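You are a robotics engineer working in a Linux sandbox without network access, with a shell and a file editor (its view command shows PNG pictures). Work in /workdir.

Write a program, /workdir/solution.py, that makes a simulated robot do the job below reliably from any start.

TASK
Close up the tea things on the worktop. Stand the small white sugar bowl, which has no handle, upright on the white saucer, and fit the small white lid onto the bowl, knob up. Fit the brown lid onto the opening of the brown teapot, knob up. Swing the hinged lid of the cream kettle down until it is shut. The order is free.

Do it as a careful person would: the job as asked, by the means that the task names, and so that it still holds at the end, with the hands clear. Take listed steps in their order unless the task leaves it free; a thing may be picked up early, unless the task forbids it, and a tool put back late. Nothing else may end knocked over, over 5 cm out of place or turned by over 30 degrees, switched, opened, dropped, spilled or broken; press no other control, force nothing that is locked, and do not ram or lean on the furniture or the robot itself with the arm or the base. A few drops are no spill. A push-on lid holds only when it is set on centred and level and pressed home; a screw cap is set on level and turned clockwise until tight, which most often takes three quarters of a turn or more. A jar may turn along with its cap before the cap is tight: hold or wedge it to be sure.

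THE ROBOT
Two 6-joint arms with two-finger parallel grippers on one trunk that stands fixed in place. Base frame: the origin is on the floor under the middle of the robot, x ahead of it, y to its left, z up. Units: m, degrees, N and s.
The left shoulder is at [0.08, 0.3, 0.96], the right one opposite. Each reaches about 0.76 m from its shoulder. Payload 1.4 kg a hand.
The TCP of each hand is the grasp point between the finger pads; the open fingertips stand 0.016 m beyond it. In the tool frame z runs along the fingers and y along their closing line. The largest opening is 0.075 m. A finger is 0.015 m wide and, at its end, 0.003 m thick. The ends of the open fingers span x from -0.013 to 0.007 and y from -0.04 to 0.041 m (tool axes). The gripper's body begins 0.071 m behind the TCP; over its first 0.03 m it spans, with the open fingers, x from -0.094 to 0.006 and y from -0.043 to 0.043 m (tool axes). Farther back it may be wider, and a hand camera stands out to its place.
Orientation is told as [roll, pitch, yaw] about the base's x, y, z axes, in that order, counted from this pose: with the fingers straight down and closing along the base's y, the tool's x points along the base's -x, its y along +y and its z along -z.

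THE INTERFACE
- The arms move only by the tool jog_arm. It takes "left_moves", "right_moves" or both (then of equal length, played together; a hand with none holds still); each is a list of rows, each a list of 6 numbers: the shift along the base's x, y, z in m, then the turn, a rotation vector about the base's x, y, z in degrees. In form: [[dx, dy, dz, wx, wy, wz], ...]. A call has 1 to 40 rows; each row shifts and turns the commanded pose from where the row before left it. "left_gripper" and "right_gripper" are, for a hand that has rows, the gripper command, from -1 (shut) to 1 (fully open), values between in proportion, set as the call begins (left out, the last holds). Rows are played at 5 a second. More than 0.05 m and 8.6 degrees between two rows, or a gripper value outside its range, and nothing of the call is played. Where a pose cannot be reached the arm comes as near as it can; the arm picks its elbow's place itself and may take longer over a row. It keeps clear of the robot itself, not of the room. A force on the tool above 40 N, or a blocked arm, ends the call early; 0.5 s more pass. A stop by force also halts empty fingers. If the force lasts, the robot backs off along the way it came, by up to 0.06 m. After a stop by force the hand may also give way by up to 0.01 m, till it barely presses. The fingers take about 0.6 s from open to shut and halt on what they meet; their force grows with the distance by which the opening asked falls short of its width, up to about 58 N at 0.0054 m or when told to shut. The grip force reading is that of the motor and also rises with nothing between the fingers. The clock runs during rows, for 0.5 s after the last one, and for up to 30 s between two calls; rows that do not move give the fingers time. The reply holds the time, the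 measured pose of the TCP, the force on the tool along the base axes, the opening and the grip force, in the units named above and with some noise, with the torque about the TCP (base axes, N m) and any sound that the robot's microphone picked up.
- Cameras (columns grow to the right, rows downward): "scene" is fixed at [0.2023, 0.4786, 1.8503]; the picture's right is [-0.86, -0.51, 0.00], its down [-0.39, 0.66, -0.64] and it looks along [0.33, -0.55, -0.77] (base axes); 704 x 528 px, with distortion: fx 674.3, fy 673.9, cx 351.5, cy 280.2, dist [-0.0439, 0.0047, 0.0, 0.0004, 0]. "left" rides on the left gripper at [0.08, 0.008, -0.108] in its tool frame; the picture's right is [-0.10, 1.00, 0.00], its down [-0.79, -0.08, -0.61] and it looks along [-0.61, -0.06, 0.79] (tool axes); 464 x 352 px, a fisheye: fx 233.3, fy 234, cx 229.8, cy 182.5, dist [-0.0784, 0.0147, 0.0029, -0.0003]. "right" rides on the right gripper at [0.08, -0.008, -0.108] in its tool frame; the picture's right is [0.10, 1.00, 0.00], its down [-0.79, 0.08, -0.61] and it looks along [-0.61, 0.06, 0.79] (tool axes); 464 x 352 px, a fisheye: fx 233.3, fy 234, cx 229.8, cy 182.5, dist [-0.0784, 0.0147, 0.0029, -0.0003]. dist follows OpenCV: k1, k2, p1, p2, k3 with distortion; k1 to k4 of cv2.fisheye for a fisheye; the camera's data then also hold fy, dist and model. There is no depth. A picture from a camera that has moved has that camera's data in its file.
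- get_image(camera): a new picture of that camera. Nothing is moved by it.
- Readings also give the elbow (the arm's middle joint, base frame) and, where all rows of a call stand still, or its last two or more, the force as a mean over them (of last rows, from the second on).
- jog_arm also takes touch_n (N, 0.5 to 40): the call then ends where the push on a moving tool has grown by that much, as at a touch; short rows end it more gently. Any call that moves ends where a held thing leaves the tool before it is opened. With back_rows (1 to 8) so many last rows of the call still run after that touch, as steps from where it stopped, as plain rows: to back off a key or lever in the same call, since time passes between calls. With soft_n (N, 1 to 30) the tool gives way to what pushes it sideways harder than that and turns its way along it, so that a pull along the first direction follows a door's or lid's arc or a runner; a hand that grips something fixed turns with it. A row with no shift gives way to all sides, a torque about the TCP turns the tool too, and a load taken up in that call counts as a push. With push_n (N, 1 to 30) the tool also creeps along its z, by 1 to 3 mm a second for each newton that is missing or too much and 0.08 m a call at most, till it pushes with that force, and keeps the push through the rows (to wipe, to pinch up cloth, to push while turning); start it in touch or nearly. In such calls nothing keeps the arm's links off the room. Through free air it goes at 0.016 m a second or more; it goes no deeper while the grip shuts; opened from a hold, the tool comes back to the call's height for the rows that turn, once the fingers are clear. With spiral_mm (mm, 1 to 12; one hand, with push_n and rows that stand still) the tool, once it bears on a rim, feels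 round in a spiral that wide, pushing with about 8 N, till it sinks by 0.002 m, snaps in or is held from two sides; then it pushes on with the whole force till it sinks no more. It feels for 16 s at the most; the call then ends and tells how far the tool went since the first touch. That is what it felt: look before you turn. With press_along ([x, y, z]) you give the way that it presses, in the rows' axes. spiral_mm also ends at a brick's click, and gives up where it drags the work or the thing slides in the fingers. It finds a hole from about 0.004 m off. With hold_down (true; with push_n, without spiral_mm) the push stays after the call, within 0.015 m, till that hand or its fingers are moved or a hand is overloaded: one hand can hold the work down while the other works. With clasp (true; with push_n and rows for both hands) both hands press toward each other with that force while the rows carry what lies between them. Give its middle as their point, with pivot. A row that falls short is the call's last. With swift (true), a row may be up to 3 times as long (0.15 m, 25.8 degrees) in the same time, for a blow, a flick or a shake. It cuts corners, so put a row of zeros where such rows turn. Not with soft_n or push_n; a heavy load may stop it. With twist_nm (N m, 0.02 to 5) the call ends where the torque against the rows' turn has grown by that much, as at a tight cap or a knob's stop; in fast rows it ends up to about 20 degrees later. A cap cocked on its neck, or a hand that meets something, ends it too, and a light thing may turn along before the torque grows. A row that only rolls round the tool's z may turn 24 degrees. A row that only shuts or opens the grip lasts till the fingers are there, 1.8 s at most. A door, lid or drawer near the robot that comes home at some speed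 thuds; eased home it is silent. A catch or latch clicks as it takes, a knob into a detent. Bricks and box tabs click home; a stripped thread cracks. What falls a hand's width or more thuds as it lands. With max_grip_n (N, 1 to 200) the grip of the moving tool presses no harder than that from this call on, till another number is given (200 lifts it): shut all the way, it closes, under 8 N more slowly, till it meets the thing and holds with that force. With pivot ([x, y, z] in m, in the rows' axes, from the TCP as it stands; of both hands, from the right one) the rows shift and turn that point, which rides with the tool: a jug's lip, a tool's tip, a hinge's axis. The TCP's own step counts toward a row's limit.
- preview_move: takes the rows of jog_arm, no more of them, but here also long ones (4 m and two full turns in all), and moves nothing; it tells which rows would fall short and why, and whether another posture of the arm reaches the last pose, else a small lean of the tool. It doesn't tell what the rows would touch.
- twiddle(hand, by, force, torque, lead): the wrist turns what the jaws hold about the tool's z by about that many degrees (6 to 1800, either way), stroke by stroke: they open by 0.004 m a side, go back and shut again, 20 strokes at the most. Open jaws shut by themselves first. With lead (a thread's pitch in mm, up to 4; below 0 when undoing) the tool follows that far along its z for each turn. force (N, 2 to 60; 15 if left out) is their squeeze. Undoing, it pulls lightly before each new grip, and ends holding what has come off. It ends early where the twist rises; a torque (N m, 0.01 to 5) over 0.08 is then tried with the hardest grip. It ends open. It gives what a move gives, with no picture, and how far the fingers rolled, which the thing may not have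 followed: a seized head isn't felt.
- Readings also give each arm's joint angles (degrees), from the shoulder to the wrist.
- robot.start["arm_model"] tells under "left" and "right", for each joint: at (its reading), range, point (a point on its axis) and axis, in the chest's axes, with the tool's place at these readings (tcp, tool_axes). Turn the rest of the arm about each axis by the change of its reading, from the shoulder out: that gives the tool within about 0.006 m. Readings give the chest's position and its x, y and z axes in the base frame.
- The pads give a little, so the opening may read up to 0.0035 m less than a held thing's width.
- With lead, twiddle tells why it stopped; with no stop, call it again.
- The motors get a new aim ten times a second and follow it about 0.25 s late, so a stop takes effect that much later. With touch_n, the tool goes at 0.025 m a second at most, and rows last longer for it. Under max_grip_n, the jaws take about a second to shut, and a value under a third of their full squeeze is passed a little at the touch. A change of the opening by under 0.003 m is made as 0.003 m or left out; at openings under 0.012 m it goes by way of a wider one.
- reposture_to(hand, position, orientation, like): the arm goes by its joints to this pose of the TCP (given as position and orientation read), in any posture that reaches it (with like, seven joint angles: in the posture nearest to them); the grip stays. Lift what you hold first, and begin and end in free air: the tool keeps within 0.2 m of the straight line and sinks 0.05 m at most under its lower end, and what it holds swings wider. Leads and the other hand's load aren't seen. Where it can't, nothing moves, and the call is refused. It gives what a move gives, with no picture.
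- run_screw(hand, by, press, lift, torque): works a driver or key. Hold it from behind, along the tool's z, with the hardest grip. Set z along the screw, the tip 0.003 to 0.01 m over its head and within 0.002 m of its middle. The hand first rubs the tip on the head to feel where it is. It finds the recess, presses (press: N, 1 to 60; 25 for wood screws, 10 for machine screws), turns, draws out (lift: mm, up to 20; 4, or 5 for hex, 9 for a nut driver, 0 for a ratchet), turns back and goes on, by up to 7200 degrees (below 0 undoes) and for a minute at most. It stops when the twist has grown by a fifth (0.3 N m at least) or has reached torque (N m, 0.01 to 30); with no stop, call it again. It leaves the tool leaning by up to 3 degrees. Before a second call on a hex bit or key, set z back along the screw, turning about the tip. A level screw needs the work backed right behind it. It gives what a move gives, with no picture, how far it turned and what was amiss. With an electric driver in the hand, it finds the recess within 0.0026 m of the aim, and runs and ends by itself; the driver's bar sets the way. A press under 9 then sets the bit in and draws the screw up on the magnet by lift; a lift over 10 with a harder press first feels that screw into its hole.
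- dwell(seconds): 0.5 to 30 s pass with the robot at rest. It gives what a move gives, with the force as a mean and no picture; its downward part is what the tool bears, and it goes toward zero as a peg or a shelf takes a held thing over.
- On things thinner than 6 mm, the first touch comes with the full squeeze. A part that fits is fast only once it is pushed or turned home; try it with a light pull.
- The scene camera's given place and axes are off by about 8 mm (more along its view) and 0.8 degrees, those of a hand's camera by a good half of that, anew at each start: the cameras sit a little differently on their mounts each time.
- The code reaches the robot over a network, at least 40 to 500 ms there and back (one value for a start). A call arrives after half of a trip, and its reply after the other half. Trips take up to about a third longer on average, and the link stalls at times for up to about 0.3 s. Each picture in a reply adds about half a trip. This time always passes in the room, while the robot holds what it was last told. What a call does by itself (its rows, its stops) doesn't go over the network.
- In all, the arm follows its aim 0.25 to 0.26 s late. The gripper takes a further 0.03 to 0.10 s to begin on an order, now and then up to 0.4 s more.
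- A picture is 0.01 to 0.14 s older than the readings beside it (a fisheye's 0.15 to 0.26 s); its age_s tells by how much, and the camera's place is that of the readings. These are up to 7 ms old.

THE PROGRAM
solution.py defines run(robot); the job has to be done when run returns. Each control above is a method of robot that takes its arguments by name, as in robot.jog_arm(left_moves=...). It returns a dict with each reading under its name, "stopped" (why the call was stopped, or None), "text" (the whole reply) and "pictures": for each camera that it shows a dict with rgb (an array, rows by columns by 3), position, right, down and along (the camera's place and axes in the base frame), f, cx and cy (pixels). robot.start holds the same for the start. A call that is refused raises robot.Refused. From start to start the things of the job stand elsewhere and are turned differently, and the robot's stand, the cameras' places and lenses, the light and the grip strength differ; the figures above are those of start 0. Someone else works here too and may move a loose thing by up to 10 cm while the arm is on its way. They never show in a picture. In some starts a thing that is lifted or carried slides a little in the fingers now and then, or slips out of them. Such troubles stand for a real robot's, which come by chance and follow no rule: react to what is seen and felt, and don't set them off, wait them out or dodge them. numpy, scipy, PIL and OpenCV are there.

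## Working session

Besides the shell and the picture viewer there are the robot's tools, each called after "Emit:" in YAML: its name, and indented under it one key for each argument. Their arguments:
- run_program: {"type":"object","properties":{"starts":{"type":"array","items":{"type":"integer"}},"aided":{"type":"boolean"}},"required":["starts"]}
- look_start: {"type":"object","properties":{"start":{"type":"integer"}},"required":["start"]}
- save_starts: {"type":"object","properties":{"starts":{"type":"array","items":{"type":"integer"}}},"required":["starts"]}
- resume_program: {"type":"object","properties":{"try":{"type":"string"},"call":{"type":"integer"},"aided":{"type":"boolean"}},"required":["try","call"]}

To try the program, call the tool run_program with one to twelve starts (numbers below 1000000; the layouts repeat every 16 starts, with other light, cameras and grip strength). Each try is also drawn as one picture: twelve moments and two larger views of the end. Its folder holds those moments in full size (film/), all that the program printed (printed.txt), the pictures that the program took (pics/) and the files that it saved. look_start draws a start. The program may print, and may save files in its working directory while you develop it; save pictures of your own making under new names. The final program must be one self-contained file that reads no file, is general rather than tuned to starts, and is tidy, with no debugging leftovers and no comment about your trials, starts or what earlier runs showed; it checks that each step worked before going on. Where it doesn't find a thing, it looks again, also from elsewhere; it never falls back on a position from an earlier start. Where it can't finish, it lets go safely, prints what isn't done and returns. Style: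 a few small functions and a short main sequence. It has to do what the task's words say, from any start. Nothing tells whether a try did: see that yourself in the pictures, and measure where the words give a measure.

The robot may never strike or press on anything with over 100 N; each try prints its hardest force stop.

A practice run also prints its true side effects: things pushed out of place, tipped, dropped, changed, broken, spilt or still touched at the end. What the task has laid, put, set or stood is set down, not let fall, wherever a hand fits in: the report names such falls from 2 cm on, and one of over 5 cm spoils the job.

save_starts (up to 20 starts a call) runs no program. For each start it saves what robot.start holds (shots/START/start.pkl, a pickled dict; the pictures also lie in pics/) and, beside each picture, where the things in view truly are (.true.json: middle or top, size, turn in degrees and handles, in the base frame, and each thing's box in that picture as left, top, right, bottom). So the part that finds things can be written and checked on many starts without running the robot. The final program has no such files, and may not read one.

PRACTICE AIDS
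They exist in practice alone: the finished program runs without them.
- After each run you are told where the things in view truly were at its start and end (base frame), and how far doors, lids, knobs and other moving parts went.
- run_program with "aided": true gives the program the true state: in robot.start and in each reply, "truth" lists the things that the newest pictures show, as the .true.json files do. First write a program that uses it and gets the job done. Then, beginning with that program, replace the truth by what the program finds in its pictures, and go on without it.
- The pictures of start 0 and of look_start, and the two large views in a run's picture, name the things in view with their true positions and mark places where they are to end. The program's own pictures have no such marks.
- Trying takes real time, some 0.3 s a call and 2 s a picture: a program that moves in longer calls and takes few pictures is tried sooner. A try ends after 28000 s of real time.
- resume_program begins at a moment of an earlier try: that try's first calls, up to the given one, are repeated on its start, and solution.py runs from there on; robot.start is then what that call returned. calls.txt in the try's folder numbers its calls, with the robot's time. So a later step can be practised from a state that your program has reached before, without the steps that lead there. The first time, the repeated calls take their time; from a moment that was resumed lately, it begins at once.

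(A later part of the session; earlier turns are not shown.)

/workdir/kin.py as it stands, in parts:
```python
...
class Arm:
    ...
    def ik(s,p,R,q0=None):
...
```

```bash
cd /workdir; cat > solution.py <<'EOF'
import numpy as np, pickle, os, sys
from scipy.spatial.transform import Rotation as Rot
R0=np.diag([-1.,1,-1])
def rpy2R(rpy): return Rot.from_euler('xyz',rpy,degrees=True).as_matrix()@R0
def hand(pitch,yaw,roll=0):
    return Rot.from_euler('z',yaw,degrees=True).as_matrix()@Rot.from_euler('x',roll,degrees=True).as_matrix()@Rot.from_euler('y',-pitch,degrees=True).as_matrix()@R0
LOG=[]
def run(robot):
    print(os.getcwd(), os.listdir('.'), os.path.exists('/workdir/kin.py'), [a for a in dir(robot) if a[0]!='_'])
    S={'r':robot.start}
    T={t['name']:t for t in robot.start['truth']} if isinstance(robot.start['truth'],list) else robot.start['truth']
    print(robot.start['truth'])
    def go(side,p,R,grip=None):
        r=S['r']; p0=np.array(r[side+'_position']); Rc=rpy2R(r[side+'_orientation'])
        d=np.array(p)-p0; w=Rot.from_matrix(R@Rc.T).as_rotvec(degrees=True)
        n=int(max(1,np.ceil(np.linalg.norm(d)/0.03),np.ceil(np.linalg.norm(w)/6)))
        kw={side+'_moves':[list(np.r_[d,w]/n)]*n}
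        if grip is not None: kw[side+'_gripper']=grip
        r=robot.jog_arm(**kw); S['r']=r
        e=np.array(r[side+'_position'])-p; ew=Rot.from_matrix(rpy2R(r[side+'_orientation'])@R.T).as_rotvec(degrees=True)
        print(side,r['time_s'],n,np.round(p,3),'err',np.round(e*1000,1),np.round(ew,1),r['stopped'],r[side+'_contact_force'],list(r.get('pictures',{})))
        LOG.append(('jog',side,p,R,r))
        return r
    def shot(side):
        r=robot.get_image(camera=side); LOG.append(('img',side,None,None,r)); return r
    r=go('left',[0.33,0.25,1.10],hand(20,-15)); print(r['text'])
    r=shot('left'); print(r['text'],r.keys())
    go('left',[0.33,0.25,1.10],hand(20,-15))
    go('left',[0.33,0.25,1.10],hand(20,-15))
    go('left',[0.38,0.10,1.08],hand(10,-30)); shot('left')
    go('left',[0.39,0.09,1.0],hand(10,-30)); shot('left')
    go('left',[0.37,0.105,0.975],hand(45,-30)); shot('left')
    go('left',[0.44,0.12,1.06],hand(30,-25)); shot('left')
    go('left',[0.52,0.09,1.04],hand(35,-25)); shot('left')
    go('left',[0.48,0.11,1.0],hand(45,-25)); shot('left')
    go('left',[0.55,0.17,1.15],hand(55,-15)); shot('left')
    go('left',[0.60,0.20,1.22],hand(60,-10)); shot('left')
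    go('left',[0.35,0.3,1.15],hand(30,0)); shot('scene')
    go('right',[0.45,-0.25,1.12],hand(30,5)); shot('right')
    go('right',[0.40,-0.23,1.02],hand(15,10)); shot('right')
    go('right',[0.37,-0.23,0.98],hand(50,10)); shot('right')
    go('right',[0.45,-0.25,1.12],hand(40,5)); shot('right')
    go('right',[0.55,-0.24,1.12],hand(45,7)); shot('right')
    go('right',[0.62,-0.23,1.10],hand(55,7)); shot('right')
    go('right',[0.62,-0.23,1.10],hand(55,7),-1); shot('right')
    shot('scene')
    pickle.dump((robot.start,LOG),open('log.pkl','wb'))
EOF
```

```text
(no output)
```

Emit:
run_program:
  starts: [6]
  aided: true

```text
start 6: the program ran to its end; ended at 38 s after 37 calls; force stops 0; side effects: none; picture: runs/002_start6/film.png
truly, at the start (base frame, m): sugar bowl middle [0.55, 0.08, 0.942], turned 90.0 degrees; saucer middle [0.42, -0.06, 0.919], turned 90.0 degrees; sugar bowl lid middle [0.406, 0.084, 0.928], turned -87.0 degrees; teapot lid middle [0.405, -0.222, 0.93], turned 170.0 degrees; teapot middle [0.652, -0.227, 0.969], turned 104.0 degrees; kettle lid middle [0.699, 0.103, 1.166], turned to 81.8 degrees (shut 0.0, open 82.0); sponge middle [0.478, 0.19, 0.926]; top pantry counter drawer middle [0.575, -0.119, 0.778], slid to 0.0 (shut 0.0, open 0.475); mug middle [0.85, -0.182, 0.957], turned 90.0 degrees; kettle middle [0.7, 0.081, 1.008], turned 90.0 degrees; second pantry counter drawer middle [0.575, -0.119, 0.634], slid to 0.0 (shut 0.0, open 0.475)
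truly, at the end (base frame, m): sugar bowl middle [0.55, 0.08, 0.942], turned 90.0 degrees; saucer middle [0.42, -0.06, 0.919], turned 90.0 degrees; sugar bowl lid middle [0.406, 0.084, 0.928], turned -87.0 degrees; teapot lid middle [0.405, -0.222, 0.93], turned 170.0 degrees; teapot middle [0.652, -0.227, 0.969], turned 104.0 degrees; kettle lid middle [0.699, 0.103, 1.166], turned to 81.8 degrees (shut 0.0, open 82.0); mug middle [0.85, -0.182, 0.957], turned 90.0 degrees; sponge middle [0.478, 0.19, 0.926]; kettle middle [0.7, 0.081, 1.008], turned 90.0 degrees; top pantry counter drawer middle [0.575, -0.119, 0.778], slid to 0.0 (shut 0.0, open 0.475); kettle switch middle [0.797, 0.105, 0.932], turned to 0.0 degrees (shut 0.0, open 14.0)
truly, parts that move: kettle lid turns from 0 (shut) to 82 (open) degrees: 81.8 at the start, 81.8 to 81.8 on the way, 81.8 at the end; top pantry counter drawer slides from 0 (shut) to 475 (open) mm: 0 at the start, 0 to 0 on the way, 0 at the end; second pantry counter drawer slides from 0 (shut) to 475 (open) mm: 0 at the start, 0 to 0 on the way, 0 at the end; kettle switch turns from 0 (shut) to 14 (open) degrees: 0 at the start, 0 to 0 on the way, 0 at the end
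64]
left_orientation: [-0.1, -18.9, -14.2]
left_contact_force: [-0.4, -0.1, -3.6]
left_ft_torque: [0.01, 0.06, 0.05]
left_gripper_width: 0.0749
left_gripper_force: 0.0
left_joint angles: [10.3, -1.4, 0.0, 78.3, 84.3, 88.6, -3.7]
left_elbow: [0.073, 0.2979, 1.224]
right_position: [0.4967, -0.2996, 1.0346]
right_orientation: [0.2, -28.6, 0.2]
right_contact_force: [0.5, 0.8, -1.2]
right_ft_torque: [0.02, -0.01, -0.02]
right_gripper_width: 0.0749
right_gripper_force: 0.0
right_joint angles: [-0.1, 21.2, 0.0, 68.6, 61.6, 89.7, -0.2]
right_elbow: [0.1761, -0.2998, 1.206]
left joints allow a turn about the tool's z of: [120.0, -130.0]
chest position: [-0.0002, -0.0001, 0.9599]
chest axes: [[1.0, 0.0, 0.0], [0.0, 1.0, 0.0], [0.0, 0.0, 1.0]]
taken dict_keys(['stopped', 'text', 'taken', 'truth', 'pictures'])
left 3.0 1 [0.33 0.25 1.1 ] err [-0.2 -0.1 -0.4] [-0.   0.2 -0.1] None [0.9, 0.4, -3.2] []
left 4.0 1 [0.33 0.25 1.1 ] err [ 0.   0.  -0.1] [ 0.  -0.  -0.2] None [0.8, -0.1, -0.5] []
left 5.6 6 [0.38 0.1  1.08] err [-23.7  67.7  12.7] [-2.9 -6.1  6.1] None [1.5, 0.8, 0.5] []
left 7.7 5 [0.39 0.09 1.  ] err [-0.9  1.2  0.7] [ 0.3  0.2 -0.3] None [-7.1, 6.2, -4.9] []
left 10.1 6 [0.37  0.105 0.975] err [ 2.4 -3.4 -3.2] [0.2 0.8 0.4] None [4.7, -2.2, 1.6] []
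left 12.1 4 [0.44 0.12 1.06] err [-2.9  1.9  3.3] [-0.2 -1.2 -0.1] None [-7.8, 2.1, -6.4] []
left 14.1 4 [0.52 0.09 1.04] err [-1. -1. -1.] [-0.1  0.3 -0.1] None [-9.6, 4.5, -5.2] []
left 15.6 2 [0.48 0.11 1.  ] err [ 3.5 -4.6 -6.5] [0.2 0.9 0.1] None [8.5, -3.8, 3.2] []
left 18.2 7 [0.55 0.17 1.15] err [-4.1  2.1  6. ] [ 0.1 -1.2 -0.3] None [-8.0, 2.0, -6.9] []
left 19.7 3 [0.6  0.2  1.22] err [-19.7 -10.  -31.1] [ 0.6  2.3 -2.2] None [-2.7, -0.1, -1.1] []
left 22.7 9 [0.35 0.3  1.15] err [ 4.2 -0.1  3.1] [ 0.2 -0.2  0.6] None [5.3, -1.3, 7.0] []
right 24.6 4 [ 0.45 -0.25  1.12] err [ 2.9 -2.   0.2] [ 0.1 -0.1  0.1] None [-0.1, -1.1, -3.2] []
right 26.6 4 [ 0.4  -0.23  1.02] err [-3.4  1.9  2.6] [-0.5  0.4 -0.2] None [6.9, 2.0, 4.0] []
right 28.9 6 [ 0.37 -0.23  0.98] err [ 1.7 -0.2 -0.6] [ 0.5 -0.1  0.1] None [3.6, 1.0, 3.0] []
right 31.3 6 [ 0.45 -0.25  1.12] err [-1.6  1.7 -2.3] [-0.4 -0.3  0.5] None [-4.4, 0.2, -5.4] []
right 33.2 4 [ 0.55 -0.24  1.12] err [-0.5 -0.5  1.6] [-0.  -0.2 -0.4] None [-9.2, -0.5, -6.9] []
right 35.0 3 [ 0.62 -0.23  1.1 ] err [-0.4 -0.9  2.5] [ 0.1  0.3 -0. ] None [-7.3, -1.0, -3.2] []
right 36.8 1 [ 0.62 -0.23  1.1 ] err [ 2.  -0.8 -6.8] [ 0.1  0.5 -0. ] None [2.8, 0.7, 1.8] []
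```

```bash
cd /workdir; ls runs/002_start6 runs/002_start6/pics | head -70; head -c 1500 runs/002_start6/printed.txt; echo; grep -n "^left [0-9]" runs/002_start6/printed.txt | head -2; python3 -c "
import pickle,numpy as np,cv2
st,L=pickle.load(open('runs/002_start6/log.pkl','rb'))
ims=[l[4]['pictures'][l[1]]['rgb'] for l in L if l[0]=='img' and l[1]!='scene']
print(len(ims))
while len(ims)%4: ims.append(ims[0]*0)
m=np.vstack([np.hstack(ims[i:i+4]) for i in range(0,len(ims),4)])
cv2.imwrite('v/a.png',m[:,:,::-1])
"
```

```text
runs/002_start6:
calls.txt
film
film.png
log.pkl
pics
printed.txt
solution.py

runs/002_start6/pics:
000_left.json
000_left.png
000_right.json
000_right.png
000_scene.json
000_scene.png
002_left.json
002_left.png
007_left.json
007_left.png
009_left.json
009_left.png
011_left.json
011_left.png
014_left.json
014_left.png
016_left.json
016_left.png
018_left.json
018_left.png
021_left.json
021_left.png
023_left.json
023_left.png
025_scene.json
025_scene.png
027_right.json
027_right.png
029_right.json
029_right.png
032_right.json
032_right.png
034_right.json
034_right.png
036_right.json
036_right.png
039_right.json
039_right.png
041_right.json
041_right.png
042_scene.json
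042_scene.png
/workdir/runs/002_start6 ['.link', 'solution.py', 'printed.txt', 'pics'] True ['Refused', 'start']
[{'name': 'sugar bowl', 'centre': [0.55, 0.08, 0.942], 'size': [0.089, 0.089, 0.065], 'yaw': 90.0, 'tilt': 0, 'foot_top_z': [0.91, 0.975]}, {'name': 'saucer', 'centre': [0.42, -0.06, 0.919], 'size': [0.136, 0.136, 0.018], 'yaw': 90.0, 'tilt': 0, 'foot_top_z': [0.91, 0.928]}, {'name': 'sugar bowl lid', 'centre': [0.406, 0.084, 0.928], 'size': [0.078, 0.078, 0.036], 'yaw': -87.0, 'tilt': 0, 'foot_top_z': [0.91, 0.946], 'handles': [[0.406, 0.084, 0.942]]}, {'name': 'teapot lid', 'centre': [0.405, -0.222, 0.93], 'size': [0.086, 0.086, 0.04], 'yaw': 170.0, 'tilt': 0, 'foot_top_z': [0.91, 0.95], 'handles': [[0.405, -0.222, 0.946]]}, {'name': 'teapot', 'centre': [0.652, -0.227, 0.969], 'size': [0.253, 0.14, 0.119], 'yaw': 104.0, 'tilt': 0, 'foot_top_z': [0.91, 1.029], 'handles': [[0.622, -0.11, 0.978]]}, {'name': 'kettle lid', 'centre': [0.699, 0.103, 1.166], 'handles': [[0.7, 0.124, 1.186]], 'moves': 'turns', 'axis': [-1.0, 0.0, 0.0], 'pivot': [0.7, 0.112, 1.109], 'now': 81.8, 'shut_open': [0.0, 82.0]}, {'name': 'sponge', 'centre': [0.478, 0.19, 0.926], 'corners': [[0.439, 0.228, 0.913], [0.458, 0.14, 0.913], [0.517, 0.152, 0.913], [0.498, 0.24, 0.939]], 'top_z': 0.942}, {'name': 'top pantry counter drawer', 'centre': [0.575, -0.119, 0.778], 'handles': [[0.344, -0.119, 0.796]], 'moves': 'slides', 'axis': [-1.0, 0.0, 0.0], 'now': 0.0, 'shut_open': [0.0, 0.475]}, {'name': 'mug', 'centre
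3:left 1.7 5 [0.33 0.25 1.1 ] err [-0.2 -0.3 -3.6] [0.2 1.1 0.8] None [-0.4, -0.1, -3.6] []
25:left 3.0 1 [0.33 0.25 1.1 ] err [-0.2 -0.1 -0.4] [-0.   0.2 -0.1] None [0.9, 0.4, -3.2] []
16
```

View /workdir/v/a.png

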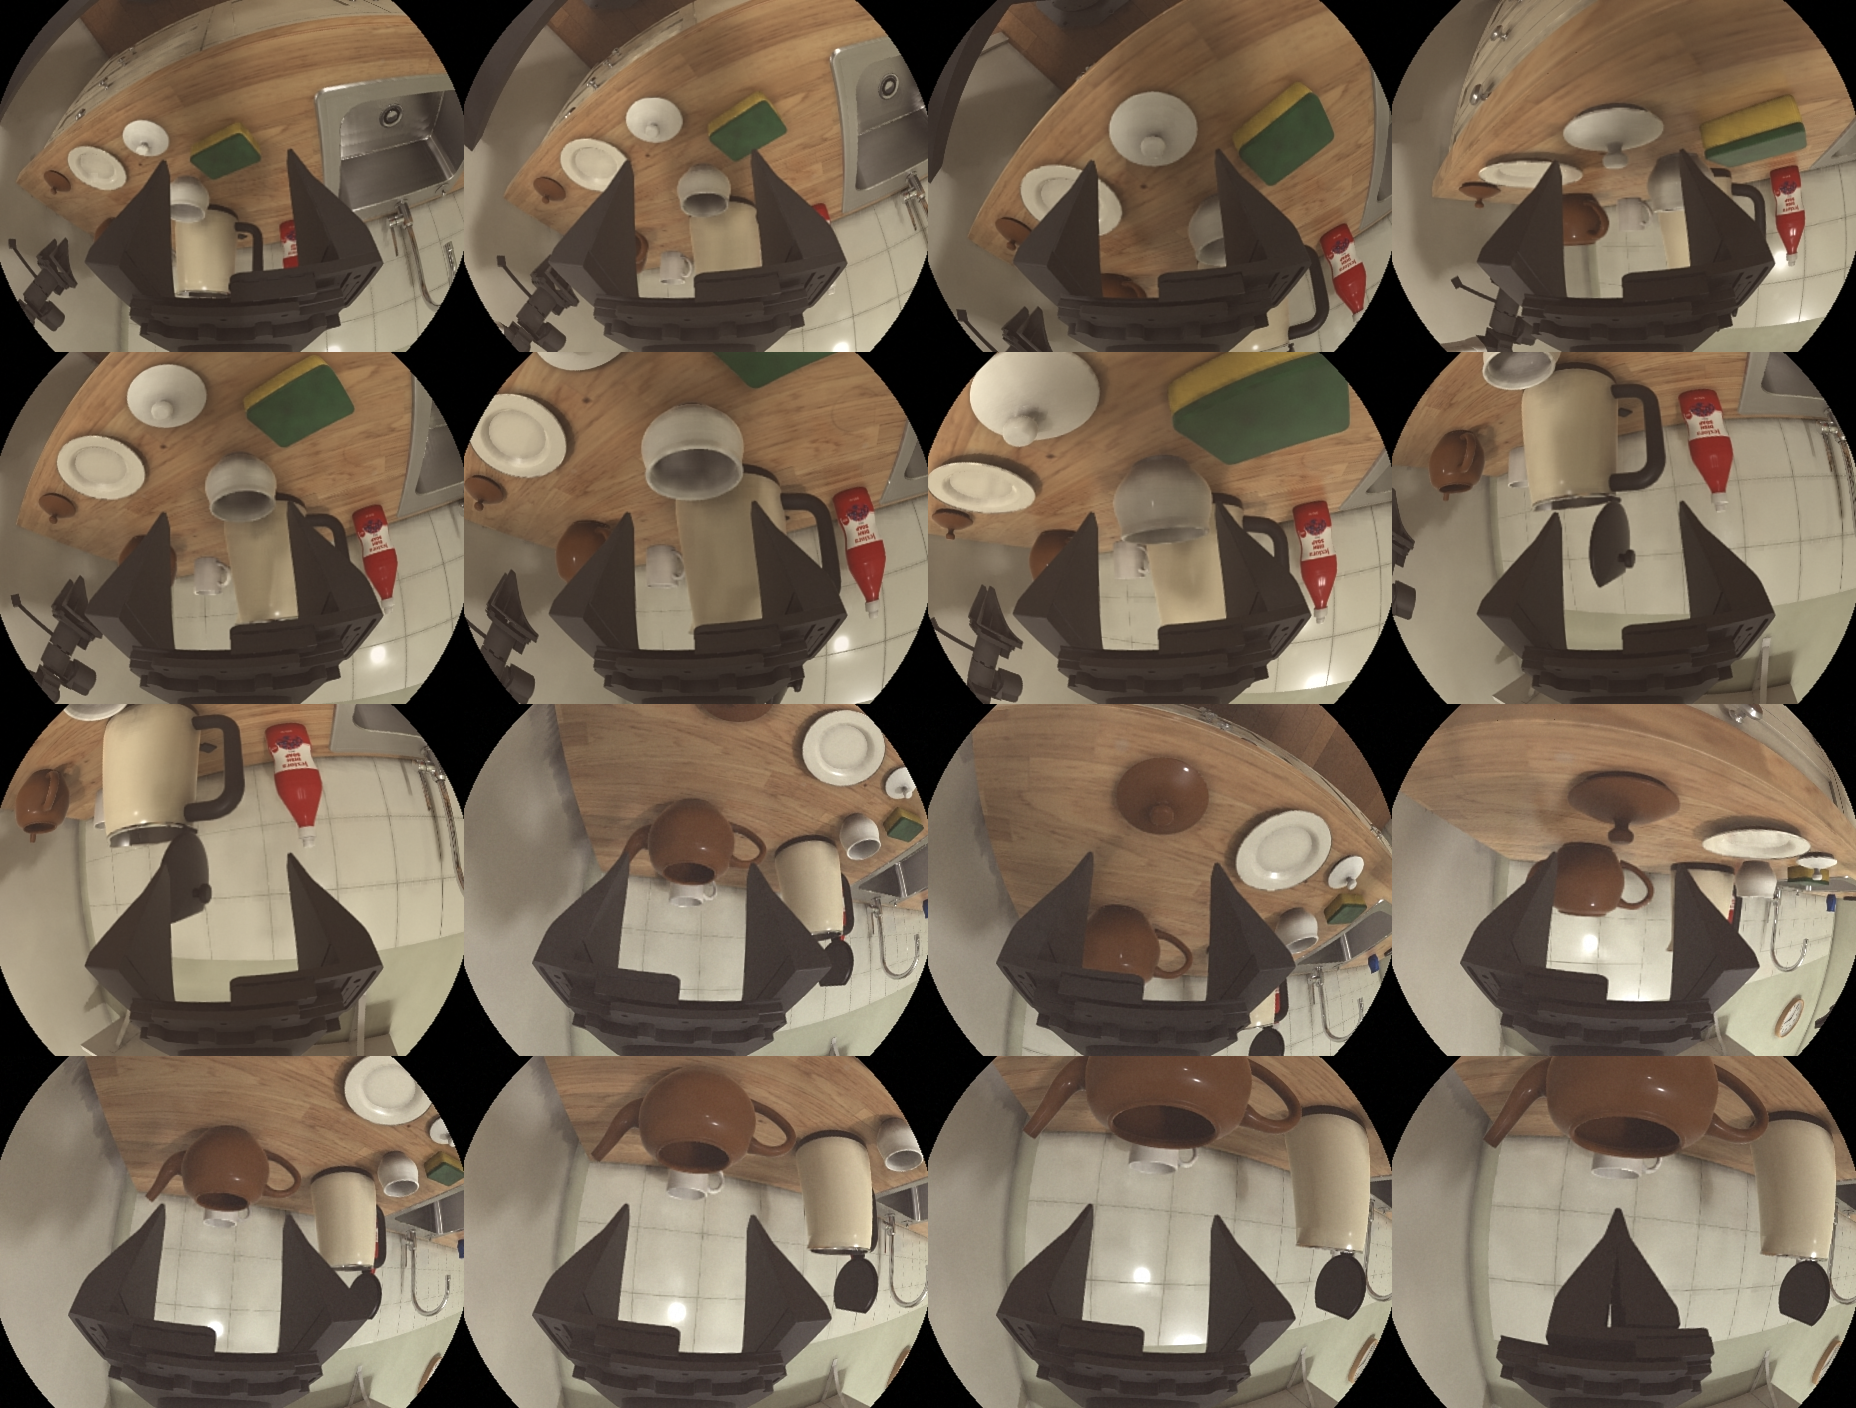

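```bash
cd /workdir; python3 -c "
import pickle,numpy as np,cv2
st,L=pickle.load(open('runs/002_start6/log.pkl','rb'))
ims=[l[4]['pictures'][l[1]]['rgb'] for l in L if l[0]=='img' and l[1]!='scene']
def c(i,x,y,w=75,h=55): 
    a=cv2.getRectSubPix(ims[i],(2*w,2*h),(x,y)); return cv2.resize(a[::-1,::-1],(600,440),interpolation=cv2.INTER_CUBIC)
m=np.vstack([np.hstack([c(3,221,135),c(11,232,100),c(6,235,150)]),np.hstack([c(5,228,102),c(6,75,135),c(7,205,175,90,66)]),np.hstack([c(6,105,50),c(14,240,55,100,73),c(10,232,95)])])
cv2.imwrite('v/a.png',m[:,:,::-1])
print([l[4]['truth'][:1] for l in L if l[0]=='img'][3])
"; cat runs/002_start6/calls.txt | head -8
```

```text
[{'name': 'sugar bowl', 'centre': [0.55, 0.08, 0.942], 'size': [0.089, 0.089, 0.065], 'yaw': 90.0, 'tilt': 0, 'foot_top_z': [0.91, 0.975]}]
1 1.7 s jog_arm
2 1.9 s get_image
3 3.0 s jog_arm
4 4.0 s jog_arm
5 5.6 s jog_arm
6 5.8 s get_image
7 7.7 s jog_arm
8 8.0 s get_image
```

View /workdir/v/a.png

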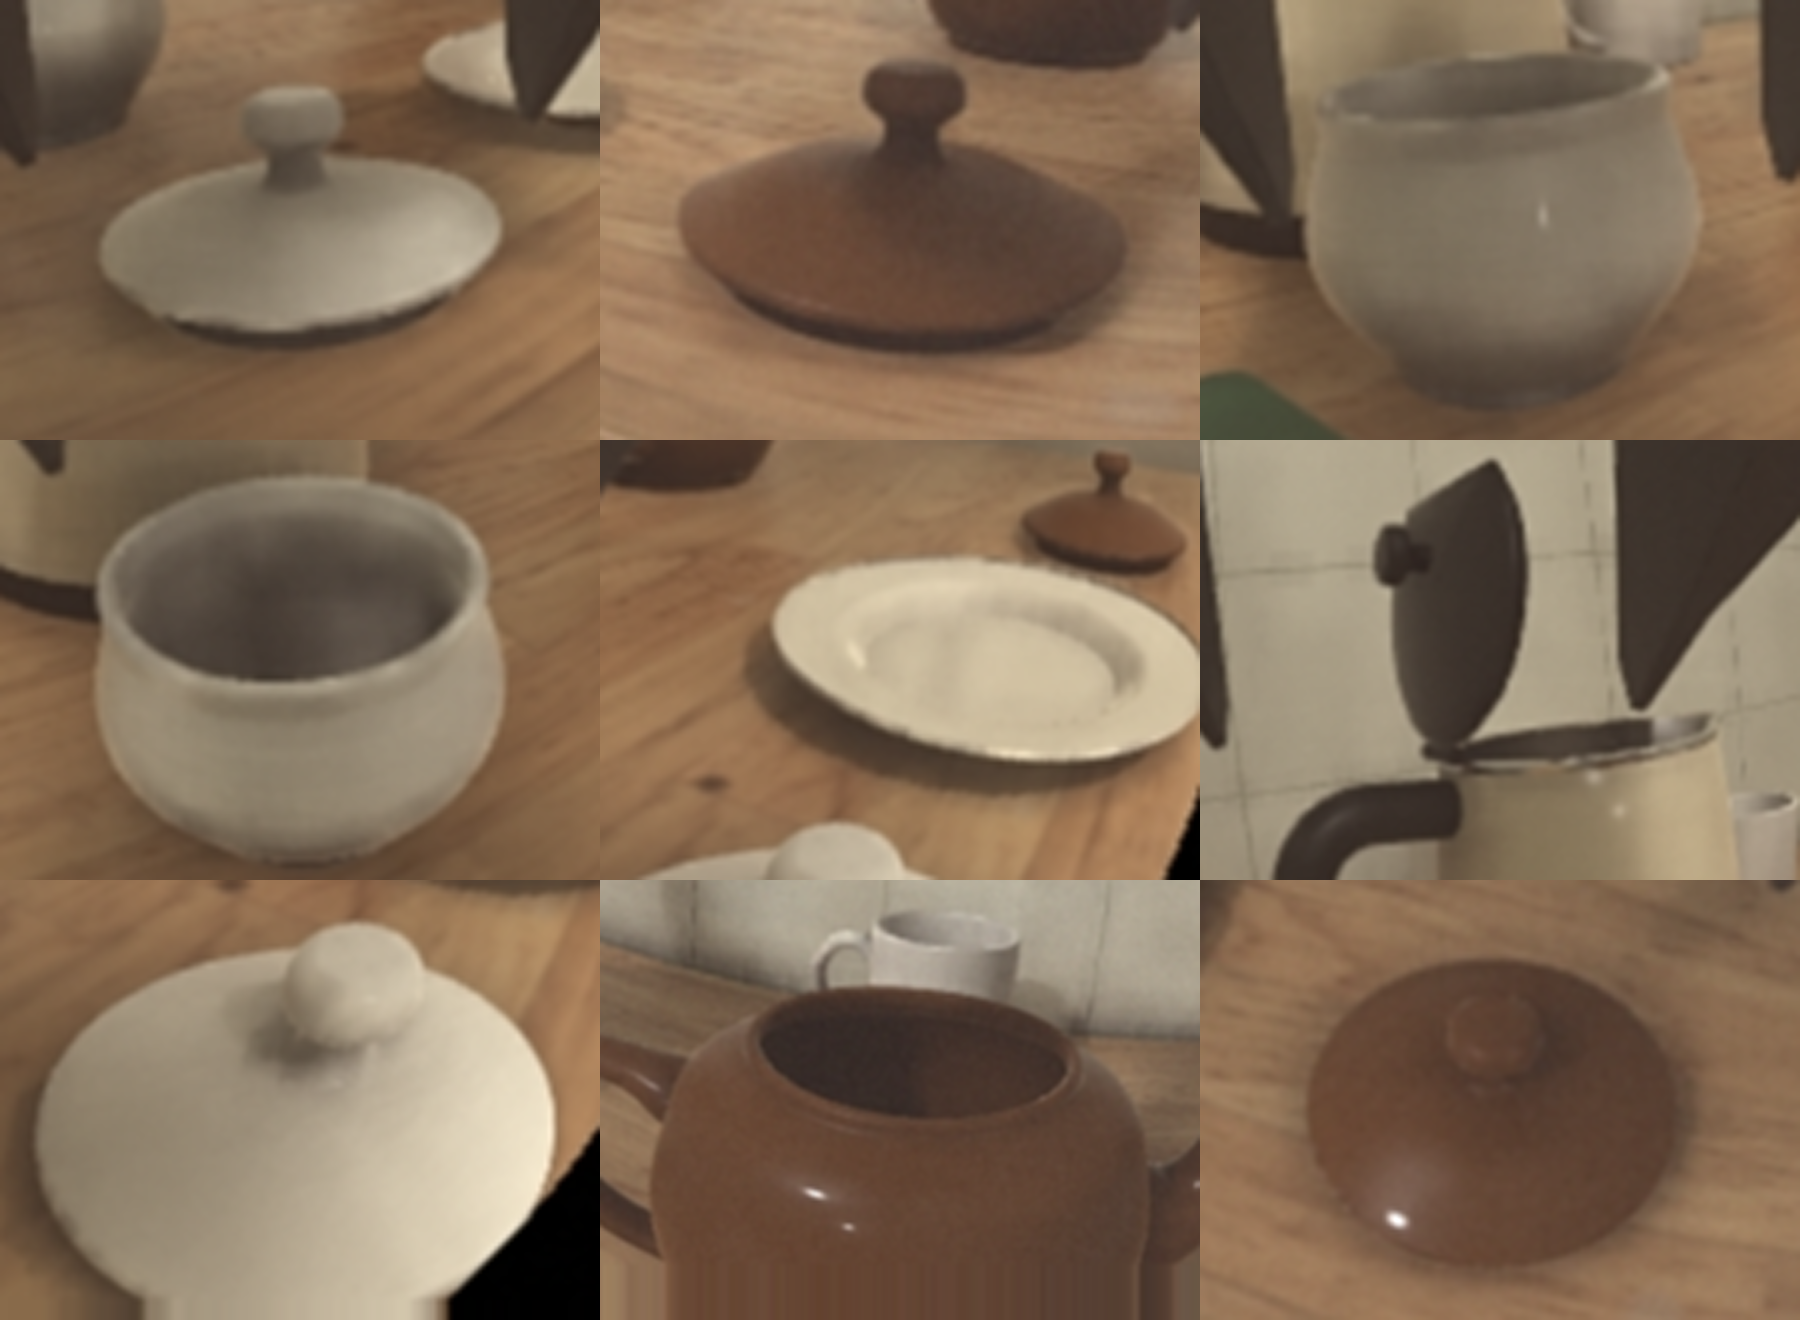

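```bash
cd /workdir; cat > vis.py <<'EOF'
import numpy as np, cv2, pickle
from scipy.spatial.transform import Rotation as Rot
from scipy.ndimage import map_coordinates, gaussian_filter1d
class Cam:
    def __init__(s,pic):
        s.pic=pic; s.p=np.array(pic['position'],float)
        s.R=Rot.from_matrix(np.array([pic['right'],pic['down'],pic['along']]).T).as_matrix()
        s.p0,s.R0=s.p.copy(),s.R.copy()
        s.rgb=pic['rgb']; s.img=cv2.GaussianBlur(np.log(s.rgb.astype(np.float32)+8),(0,0),0.6)
        s.f=np.array([pic['f'],pic['fy']]); s.c=np.array([pic['cx'],pic['cy']]); s.d=np.array(pic['dist']); s.fish=pic['model']=='fisheye'
    def pix(s,X):
        d=s.d
        if s.fish:
            r=np.hypot(X[...,0],X[...,1])+1e-12; t=np.arctan2(r,X[...,2]); t2=t*t
            k=t*(1+t2*(d[0]+t2*(d[1]+t2*(d[2]+t2*d[3]))))/r
            return X[...,:2]*k[...,None]*s.f+s.c
        x=X[...,0]/X[...,2];y=X[...,1]/X[...,2];r2=x*x+y*y;k=1+r2*(d[0]+r2*(d[1]+r2*d[4]))
        return np.stack([x*k+2*d[2]*x*y+d[3]*(r2+2*x*x),y*k+d[2]*(r2+2*y*y)+2*d[3]*x*y],-1)*s.f+s.c
    def proj(s,P): return s.pix((P-s.p)@s.R)
    def ray(s,uv):
        uv=np.asarray(uv,float).reshape(-1,1,2); K=np.array([[s.f[0],0,s.c[0]],[0,s.f[1],s.c[1]],[0,0,1]])
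        n=(cv2.fisheye.undistortPoints(uv,K,s.d) if s.fish else cv2.undistortPoints(uv,K,s.d)).reshape(-1,2)
        v=np.c_[n,np.ones(len(n))]; return v/np.linalg.norm(v,axis=1)[:,None]
    def valid(s,uv,m=3):
        h,w=s.rgb.shape[:2]
        ok=(uv[...,0]>m)&(uv[...,0]<w-1-m)&(uv[...,1]>m)&(uv[...,1]<h-1-m)
        if s.fish: ok&=np.hypot(uv[...,0]-w/2,uv[...,1]-h/2)<236-m
        return ok
def outline(prof,eye,step=0.002):
    """visible occluding contour of a turned body seen from eye (body frame): points, tangents, profile parameter"""
    prof=np.asarray(prof,float); a,b=prof[:-1],prof[1:]; t=b-a; L=np.linalg.norm(t,axis=1); n=np.c_[t[:,1],-t[:,0]]/L[:,None]
    d=np.hypot(eye[0],eye[1]); az=np.arctan2(eye[1],eye[0])
    c=(n[:,0]*a[:,0]+n[:,1]*(a[:,1]-eye[2]))/np.where(np.abs(n[:,0])<1e-6,1e-6,n[:,0])/d
    P=[];T=[];S=[]
    for i in np.nonzero(np.abs(c)<1)[0]:
        k=max(1,int(round(L[i]/step))); u=(np.arange(k)+.5)/k; rz=a[i]+u[:,None]*t[i]
        for sg in(1,-1):
            f=az+sg*np.arccos(c[i]); e=np.array([np.cos(f),np.sin(f)])
            P.append(np.c_[rz[:,:1]*e,rz[:,1]]); tt=np.r_[t[i,0]*e,t[i,1]]/L[i]; T.append(np.tile(np.r_[tt,n[i,0]*e,n[i,1]],(k,1))); S.append(i+u)
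    for i in range(1,len(a)):
        r,z=prof[i]
        if t[i-1,0]*t[i,1]-t[i-1,1]*t[i,0]<=0: continue
        k=max(8,int(2*np.pi*r/step)); f=(np.arange(k)+.5)*2*np.pi/k; e=np.c_[np.cos(f),np.sin(f)]
        x=e@eye[:2]-r; f0=n[i-1,0]*x+n[i-1,1]*(eye[2]-z); f1=n[i,0]*x+n[i,1]*(eye[2]-z); m=f0*f1<0
        e=e[m]; w=np.abs(f1[m])/(np.abs(f0[m])+np.abs(f1[m])); nn=w[:,None]*n[i-1]+(1-w[:,None])*n[i]; nn/=np.linalg.norm(nn,axis=1)[:,None]+1e-12
        P.append(np.c_[r*e,np.full(len(e),z)]); T.append(np.c_[-e[:,1],e[:,0],np.zeros(len(e)),nn[:,:1]*e,nn[:,1]]); S.append(np.full(len(e),float(i)))
    P=np.vstack(P);T=np.vstack(T);S=np.concatenate(S)
    v=~hits(prof,P+2e-4*T[:,3:],eye)
    return P[v],T[v,:3],T[v,3:],S[v]
def hits(prof,P,eye):
    """does the segment P->eye cross the turned body"""
    prof=np.asarray(prof,float); a,b=prof[:-1],prof[1:]; dz=b[:,1]-a[:,1]; dz=np.where(np.abs(dz)<1e-6,1e-6,dz); k=(b[:,0]-a[:,0])/dz
    D=eye-P; r0=a[:,0]+k*(P[:,2:3]-a[:,1]); r1=k*D[:,2:3]
    A=(D[:,:2]**2).sum(1)[:,None]-r1**2; B=(P[:,:2]*D[:,:2]).sum(1)[:,None]-r0*r1; C=(P[:,:2]**2).sum(1)[:,None]-r0**2
    disc=B*B-A*C; sq=np.sqrt(np.maximum(disc,0)); out=np.zeros(len(P),bool)
    for sg in(1,-1):
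        u=(-B+sg*sq)/A; w=(P[:,2:3]+u*D[:,2:3]-a[:,1])/dz
        out|=((disc>0)&(u>1e-3)&(u<1)&(w>=0)&(w<=1)).any(1)
    return out
def mm(*a): return np.array(a,float).reshape(-1,2)/1000
PROF={
'sugar bowl lid':mm(0,0, 33,0, 33,6, 39,6.5, 39,8, 25,15, 7,20, 5,24, 6,26, 9.3,29, 9.3,33.5, 7,36, 0,36),
'teapot lid':mm(0,0, 37,0, 37,7, 43,7.5, 43,9, 27,18, 7,24, 5,28, 6,30, 9.3,33, 9.3,37.5, 7,40, 0,40),
'sugar bowl':mm(0,0, 28,0, 29,5, 38,16, 44.5,34, 43,46, 39,58, 39.5,63, 38,65, 36,63, 35.5,58, 41,34, 25,6, 0,6),
'saucer':mm(0,0, 38,0, 45,6, 68,15, 68,17, 66,18, 45,11, 38,5, 0,5),
'teapot':mm(0,0, 42,0, 44,6, 58,18, 67,38, 70,58, 67,80, 57,100, 43,112, 43,117, 41,119, 38,117, 38,108, 60,60, 0,10),
'kettle':mm(0,0, 78,0, 80,18, 80,30, 72,100, 58,195, 55,195, 70,40, 0,40),
}
def normals(cam,P,T,N):
    uv=cam.proj(P); t=cam.proj(P+1e-4*T)-uv; n=np.c_[t[:,1],-t[:,0]]; n/=np.linalg.norm(n,axis=1)[:,None]+1e-12
    sg=np.sign(((cam.proj(P+1e-4*N)-uv)*n).sum(1)); return uv,n*sg[:,None]
def sample(img,uv):
    sh=uv.shape[:-1]; u=uv.reshape(-1,sh[-1],2).astype(np.float32)
    return cv2.remap(img,u[...,0],u[...,1],cv2.INTER_LINEAR,borderMode=cv2.BORDER_REPLICATE).reshape(*sh,-1)
def finger_mask(cam):
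    g=cv2.GaussianBlur(cam.rgb.astype(np.float32),(0,0),1.0); ref=np.median(g[325:345,200:260].reshape(-1,3),0)
    l=np.log(g+8)-np.log(ref+8); m=(l.mean(2)<0.45)&(np.abs(l[...,0]-l[...,2])<0.2); m[:140]=0
    n,lab=cv2.connectedComponents(cv2.morphologyEx(m.astype(np.uint8),cv2.MORPH_OPEN,np.ones((2,2))))
    return cv2.dilate((lab==lab[335,230]).astype(np.uint8),np.ones((7,7)))
def draw(cam,pts,S=3,flip=True):
    im=cv2.resize(cam.rgb,None,fx=S,fy=S,interpolation=cv2.INTER_CUBIC).copy()
    for uv,col in pts:
        for u in uv:
            if np.isfinite(u).all() and np.abs(u).max()<3000: cv2.circle(im,tuple(np.round((u+.5)*S-.5).astype(int).tolist()),1,col,-1)
    return im[::-1,::-1] if flip and cam.fish else im
EOF
cat > t1.py <<'EOF'
from vis import *
st,L=pickle.load(open('runs/002_start6/log.pkl','rb'))
T={t['name']:np.r_[t['centre'][:2],.91] for t in st['truth']}
T['kettle']=np.array([.7,.055,.91])
out=[]
for l in [l for l in L if l[0]=='img' and l[1]!='scene'][:15]:
    cam=Cam(l[4]['pictures'][l[1]])
    pts=[(cam.proj(outline(PROF[k],cam.p-T[k],0.003)[0]+T[k]),(0,255,0)) for k in PROF]
    out.append(draw(cam,pts,1))
cv2.imwrite('v/a.png',np.vstack([np.hstack([out[i] for i in r]) for r in ((0,2,4),(5,7,9),(10,11,14))])[:,:,::-1])
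EOF
python3 t1.py
```

```text
(no output)
```

View /workdir/v/a.png

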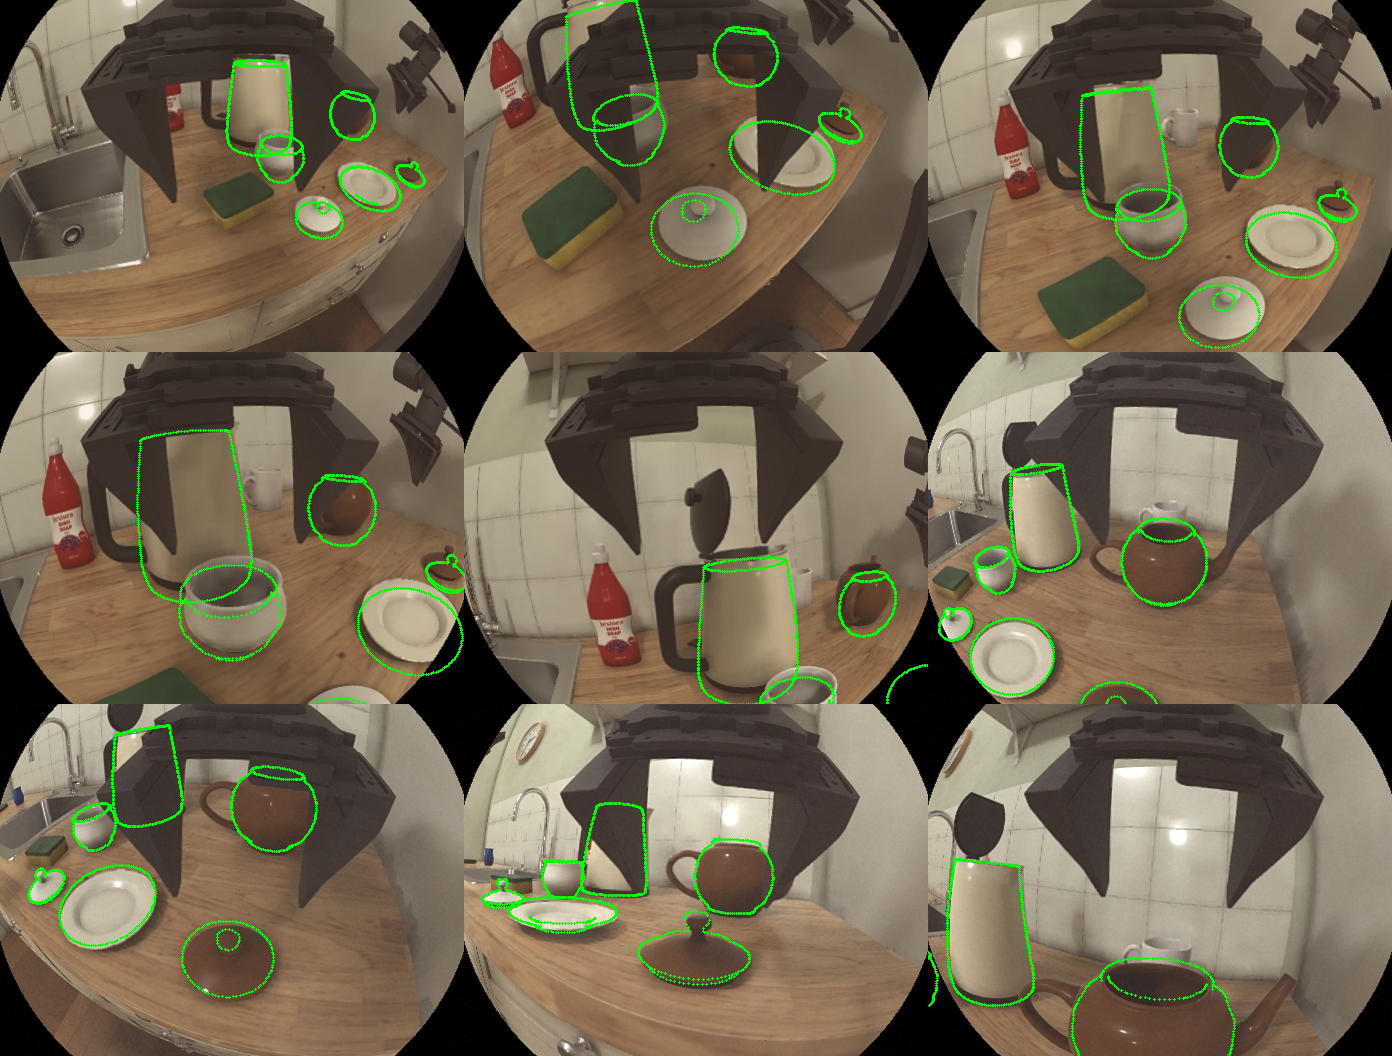

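```bash
cd /workdir; cat > solution.py <<'EOF'
import numpy as np, pickle, os, sys
sys.path.insert(0,'/workdir')
from kin import *
LOG=[]
def run(robot):
    S={'r':robot.start}
    T={t['name']:np.array(t['centre']) for t in robot.start['truth']}
    import json
    A={s:Arm(robot.start,s) for s in('left','right')}
    def go(side,p,R,grip=None,tag=''):
        r=S['r']; p0=np.array(r[side+'_position']); Rc=rpy2R(r[side+'_orientation'])
        d=np.array(p)-p0; w=Rot.from_matrix(R@Rc.T).as_rotvec(degrees=True)
        n=int(max(1,np.ceil(np.linalg.norm(d)/0.03),np.ceil(np.linalg.norm(w)/6)))
        kw={side+'_moves':[list(np.r_[d,w]/n)]*n+[[0]*6]*2}
        if grip is not None: kw[side+'_gripper']=grip
        r=robot.jog_arm(**kw); S['r']=r
        LOG.append(('jog',side,p,R,r))
        return r
    def shot(side):
        r=robot.get_image(camera=side); LOG.append(('img',side,None,None,r)); return r
    rng=np.random.default_rng(int(abs(robot.start['pictures']['scene']['position'][0])*1e4))
    for side in('left','right'):
        p=np.array(S['r'][side+'_position']); 
        go(side,np.r_[p[:2],max(p[2],1.04)],rpy2R(S['r'][side+'_orientation']))
    go('left',[0.33,0.33,1.15],hand(35,0)); go('right',[0.35,-0.30,1.15],hand(35,0))
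    r=shot('scene'); T.update({t['name']:np.array(t['centre']) for t in r['truth']})
    def ok(side,p,R):
        q,e=A[side].ik(p,R,[0,30,80,30,90,0])
        if e>1e-3 or q[2]<25 or abs(q[3])>84: return False
        pts=p+np.array([[0,.05,.016],[0,-.05,.016],[.08,0,-.108],[-.05,.06,-.07],[-.05,-.06,-.07],[-.09,0,-.08]])@R.T
        k=T['kettle lid'][:2]-[0,.04]
        for x in pts:
            if x[2]<0.975 or x[1]<min(-0.36,T['kettle lid'][1]-0.46): return False
            if np.linalg.norm(x[:2]-k)<0.13 and x[2]<1.25: return False
            if np.linalg.norm(x[:2]-T['teapot'][:2])<0.16 and x[2]<1.075: return False
            if np.linalg.norm(x[:2]-T['sugar bowl'][:2])<0.08 and x[2]<1.01: return False
        return True
    for side,names in(('left',['sugar bowl lid','saucer','sugar bowl','kettle lid']),('right',['saucer','teapot lid','teapot','sugar bowl'])):
        for name in names:
            n=0
            for it in range(400):
                t=T[name]+([0,-.03,-.05] if name=='kettle lid' else [0,0,.03] if name=='teapot' else 0); b=A[side].pt[0]
                yaw=np.degrees(np.arctan2(t[1]-b[1],t[0]-b[0]))+rng.uniform(-25,25); R=hand(rng.uniform(5,65),yaw,rng.uniform(-10,10))
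                cam=t-R@Rot.from_euler('y',rng.uniform(-15,25),degrees=True).apply([-.61,0,.79])*rng.uniform(.13,.24)*(1.4 if name in('kettle lid','teapot') else 1)
                p=cam-R@[.08,0,-.108]
                r=S['r']; p0=np.array(r[side+'_position']); Rc=rpy2R(r[side+'_orientation']); w=Rot.from_matrix(R@Rc.T).as_rotvec()
                if all(ok(side,p0+(p-p0)*u,Rot.from_rotvec(w*u).as_matrix()@Rc) for u in(1,.8,.6,.4,.2)):
                    go(side,p,R,grip=[1,1,0,-.5][n]); shot(side); n+=1
                    if n==4: break
        p=np.array([0.42,0.05,1.07]) if side=='left' else np.array([0.60,-0.23,1.10]); R=hand(30,-30) if side=='left' else hand(55,7)
        go(side,p+[-.03,0,.03],R,grip=-1); shot(side); go(side,p,R,grip=1)
        for ax in range(3):
            for d in (2,2,2,-2,-2,-2,0,0,5,-5,1,1,-1,-1):
                r0=S['r']; row=[0]*6; row[ax]=d/1000
                r=robot.jog_arm(**{side+'_moves':[row]}); S['r']=r
                print(side,ax,d,np.round((np.array(r[side+'_position'])-r0[side+'_position'])*1000,1),np.round(np.array(r[side+'_orientation'])-r0[side+'_orientation'],1),r[side+'_contact_force'],r['time_s'])
        go(side,[0.33,0.33,1.15] if side=='left' else [0.35,-0.30,1.15],hand(35,0))
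    shot('scene')
    pickle.dump((robot.start,LOG),open('log.pkl','wb'))
EOF
```

```text
(no output)
```

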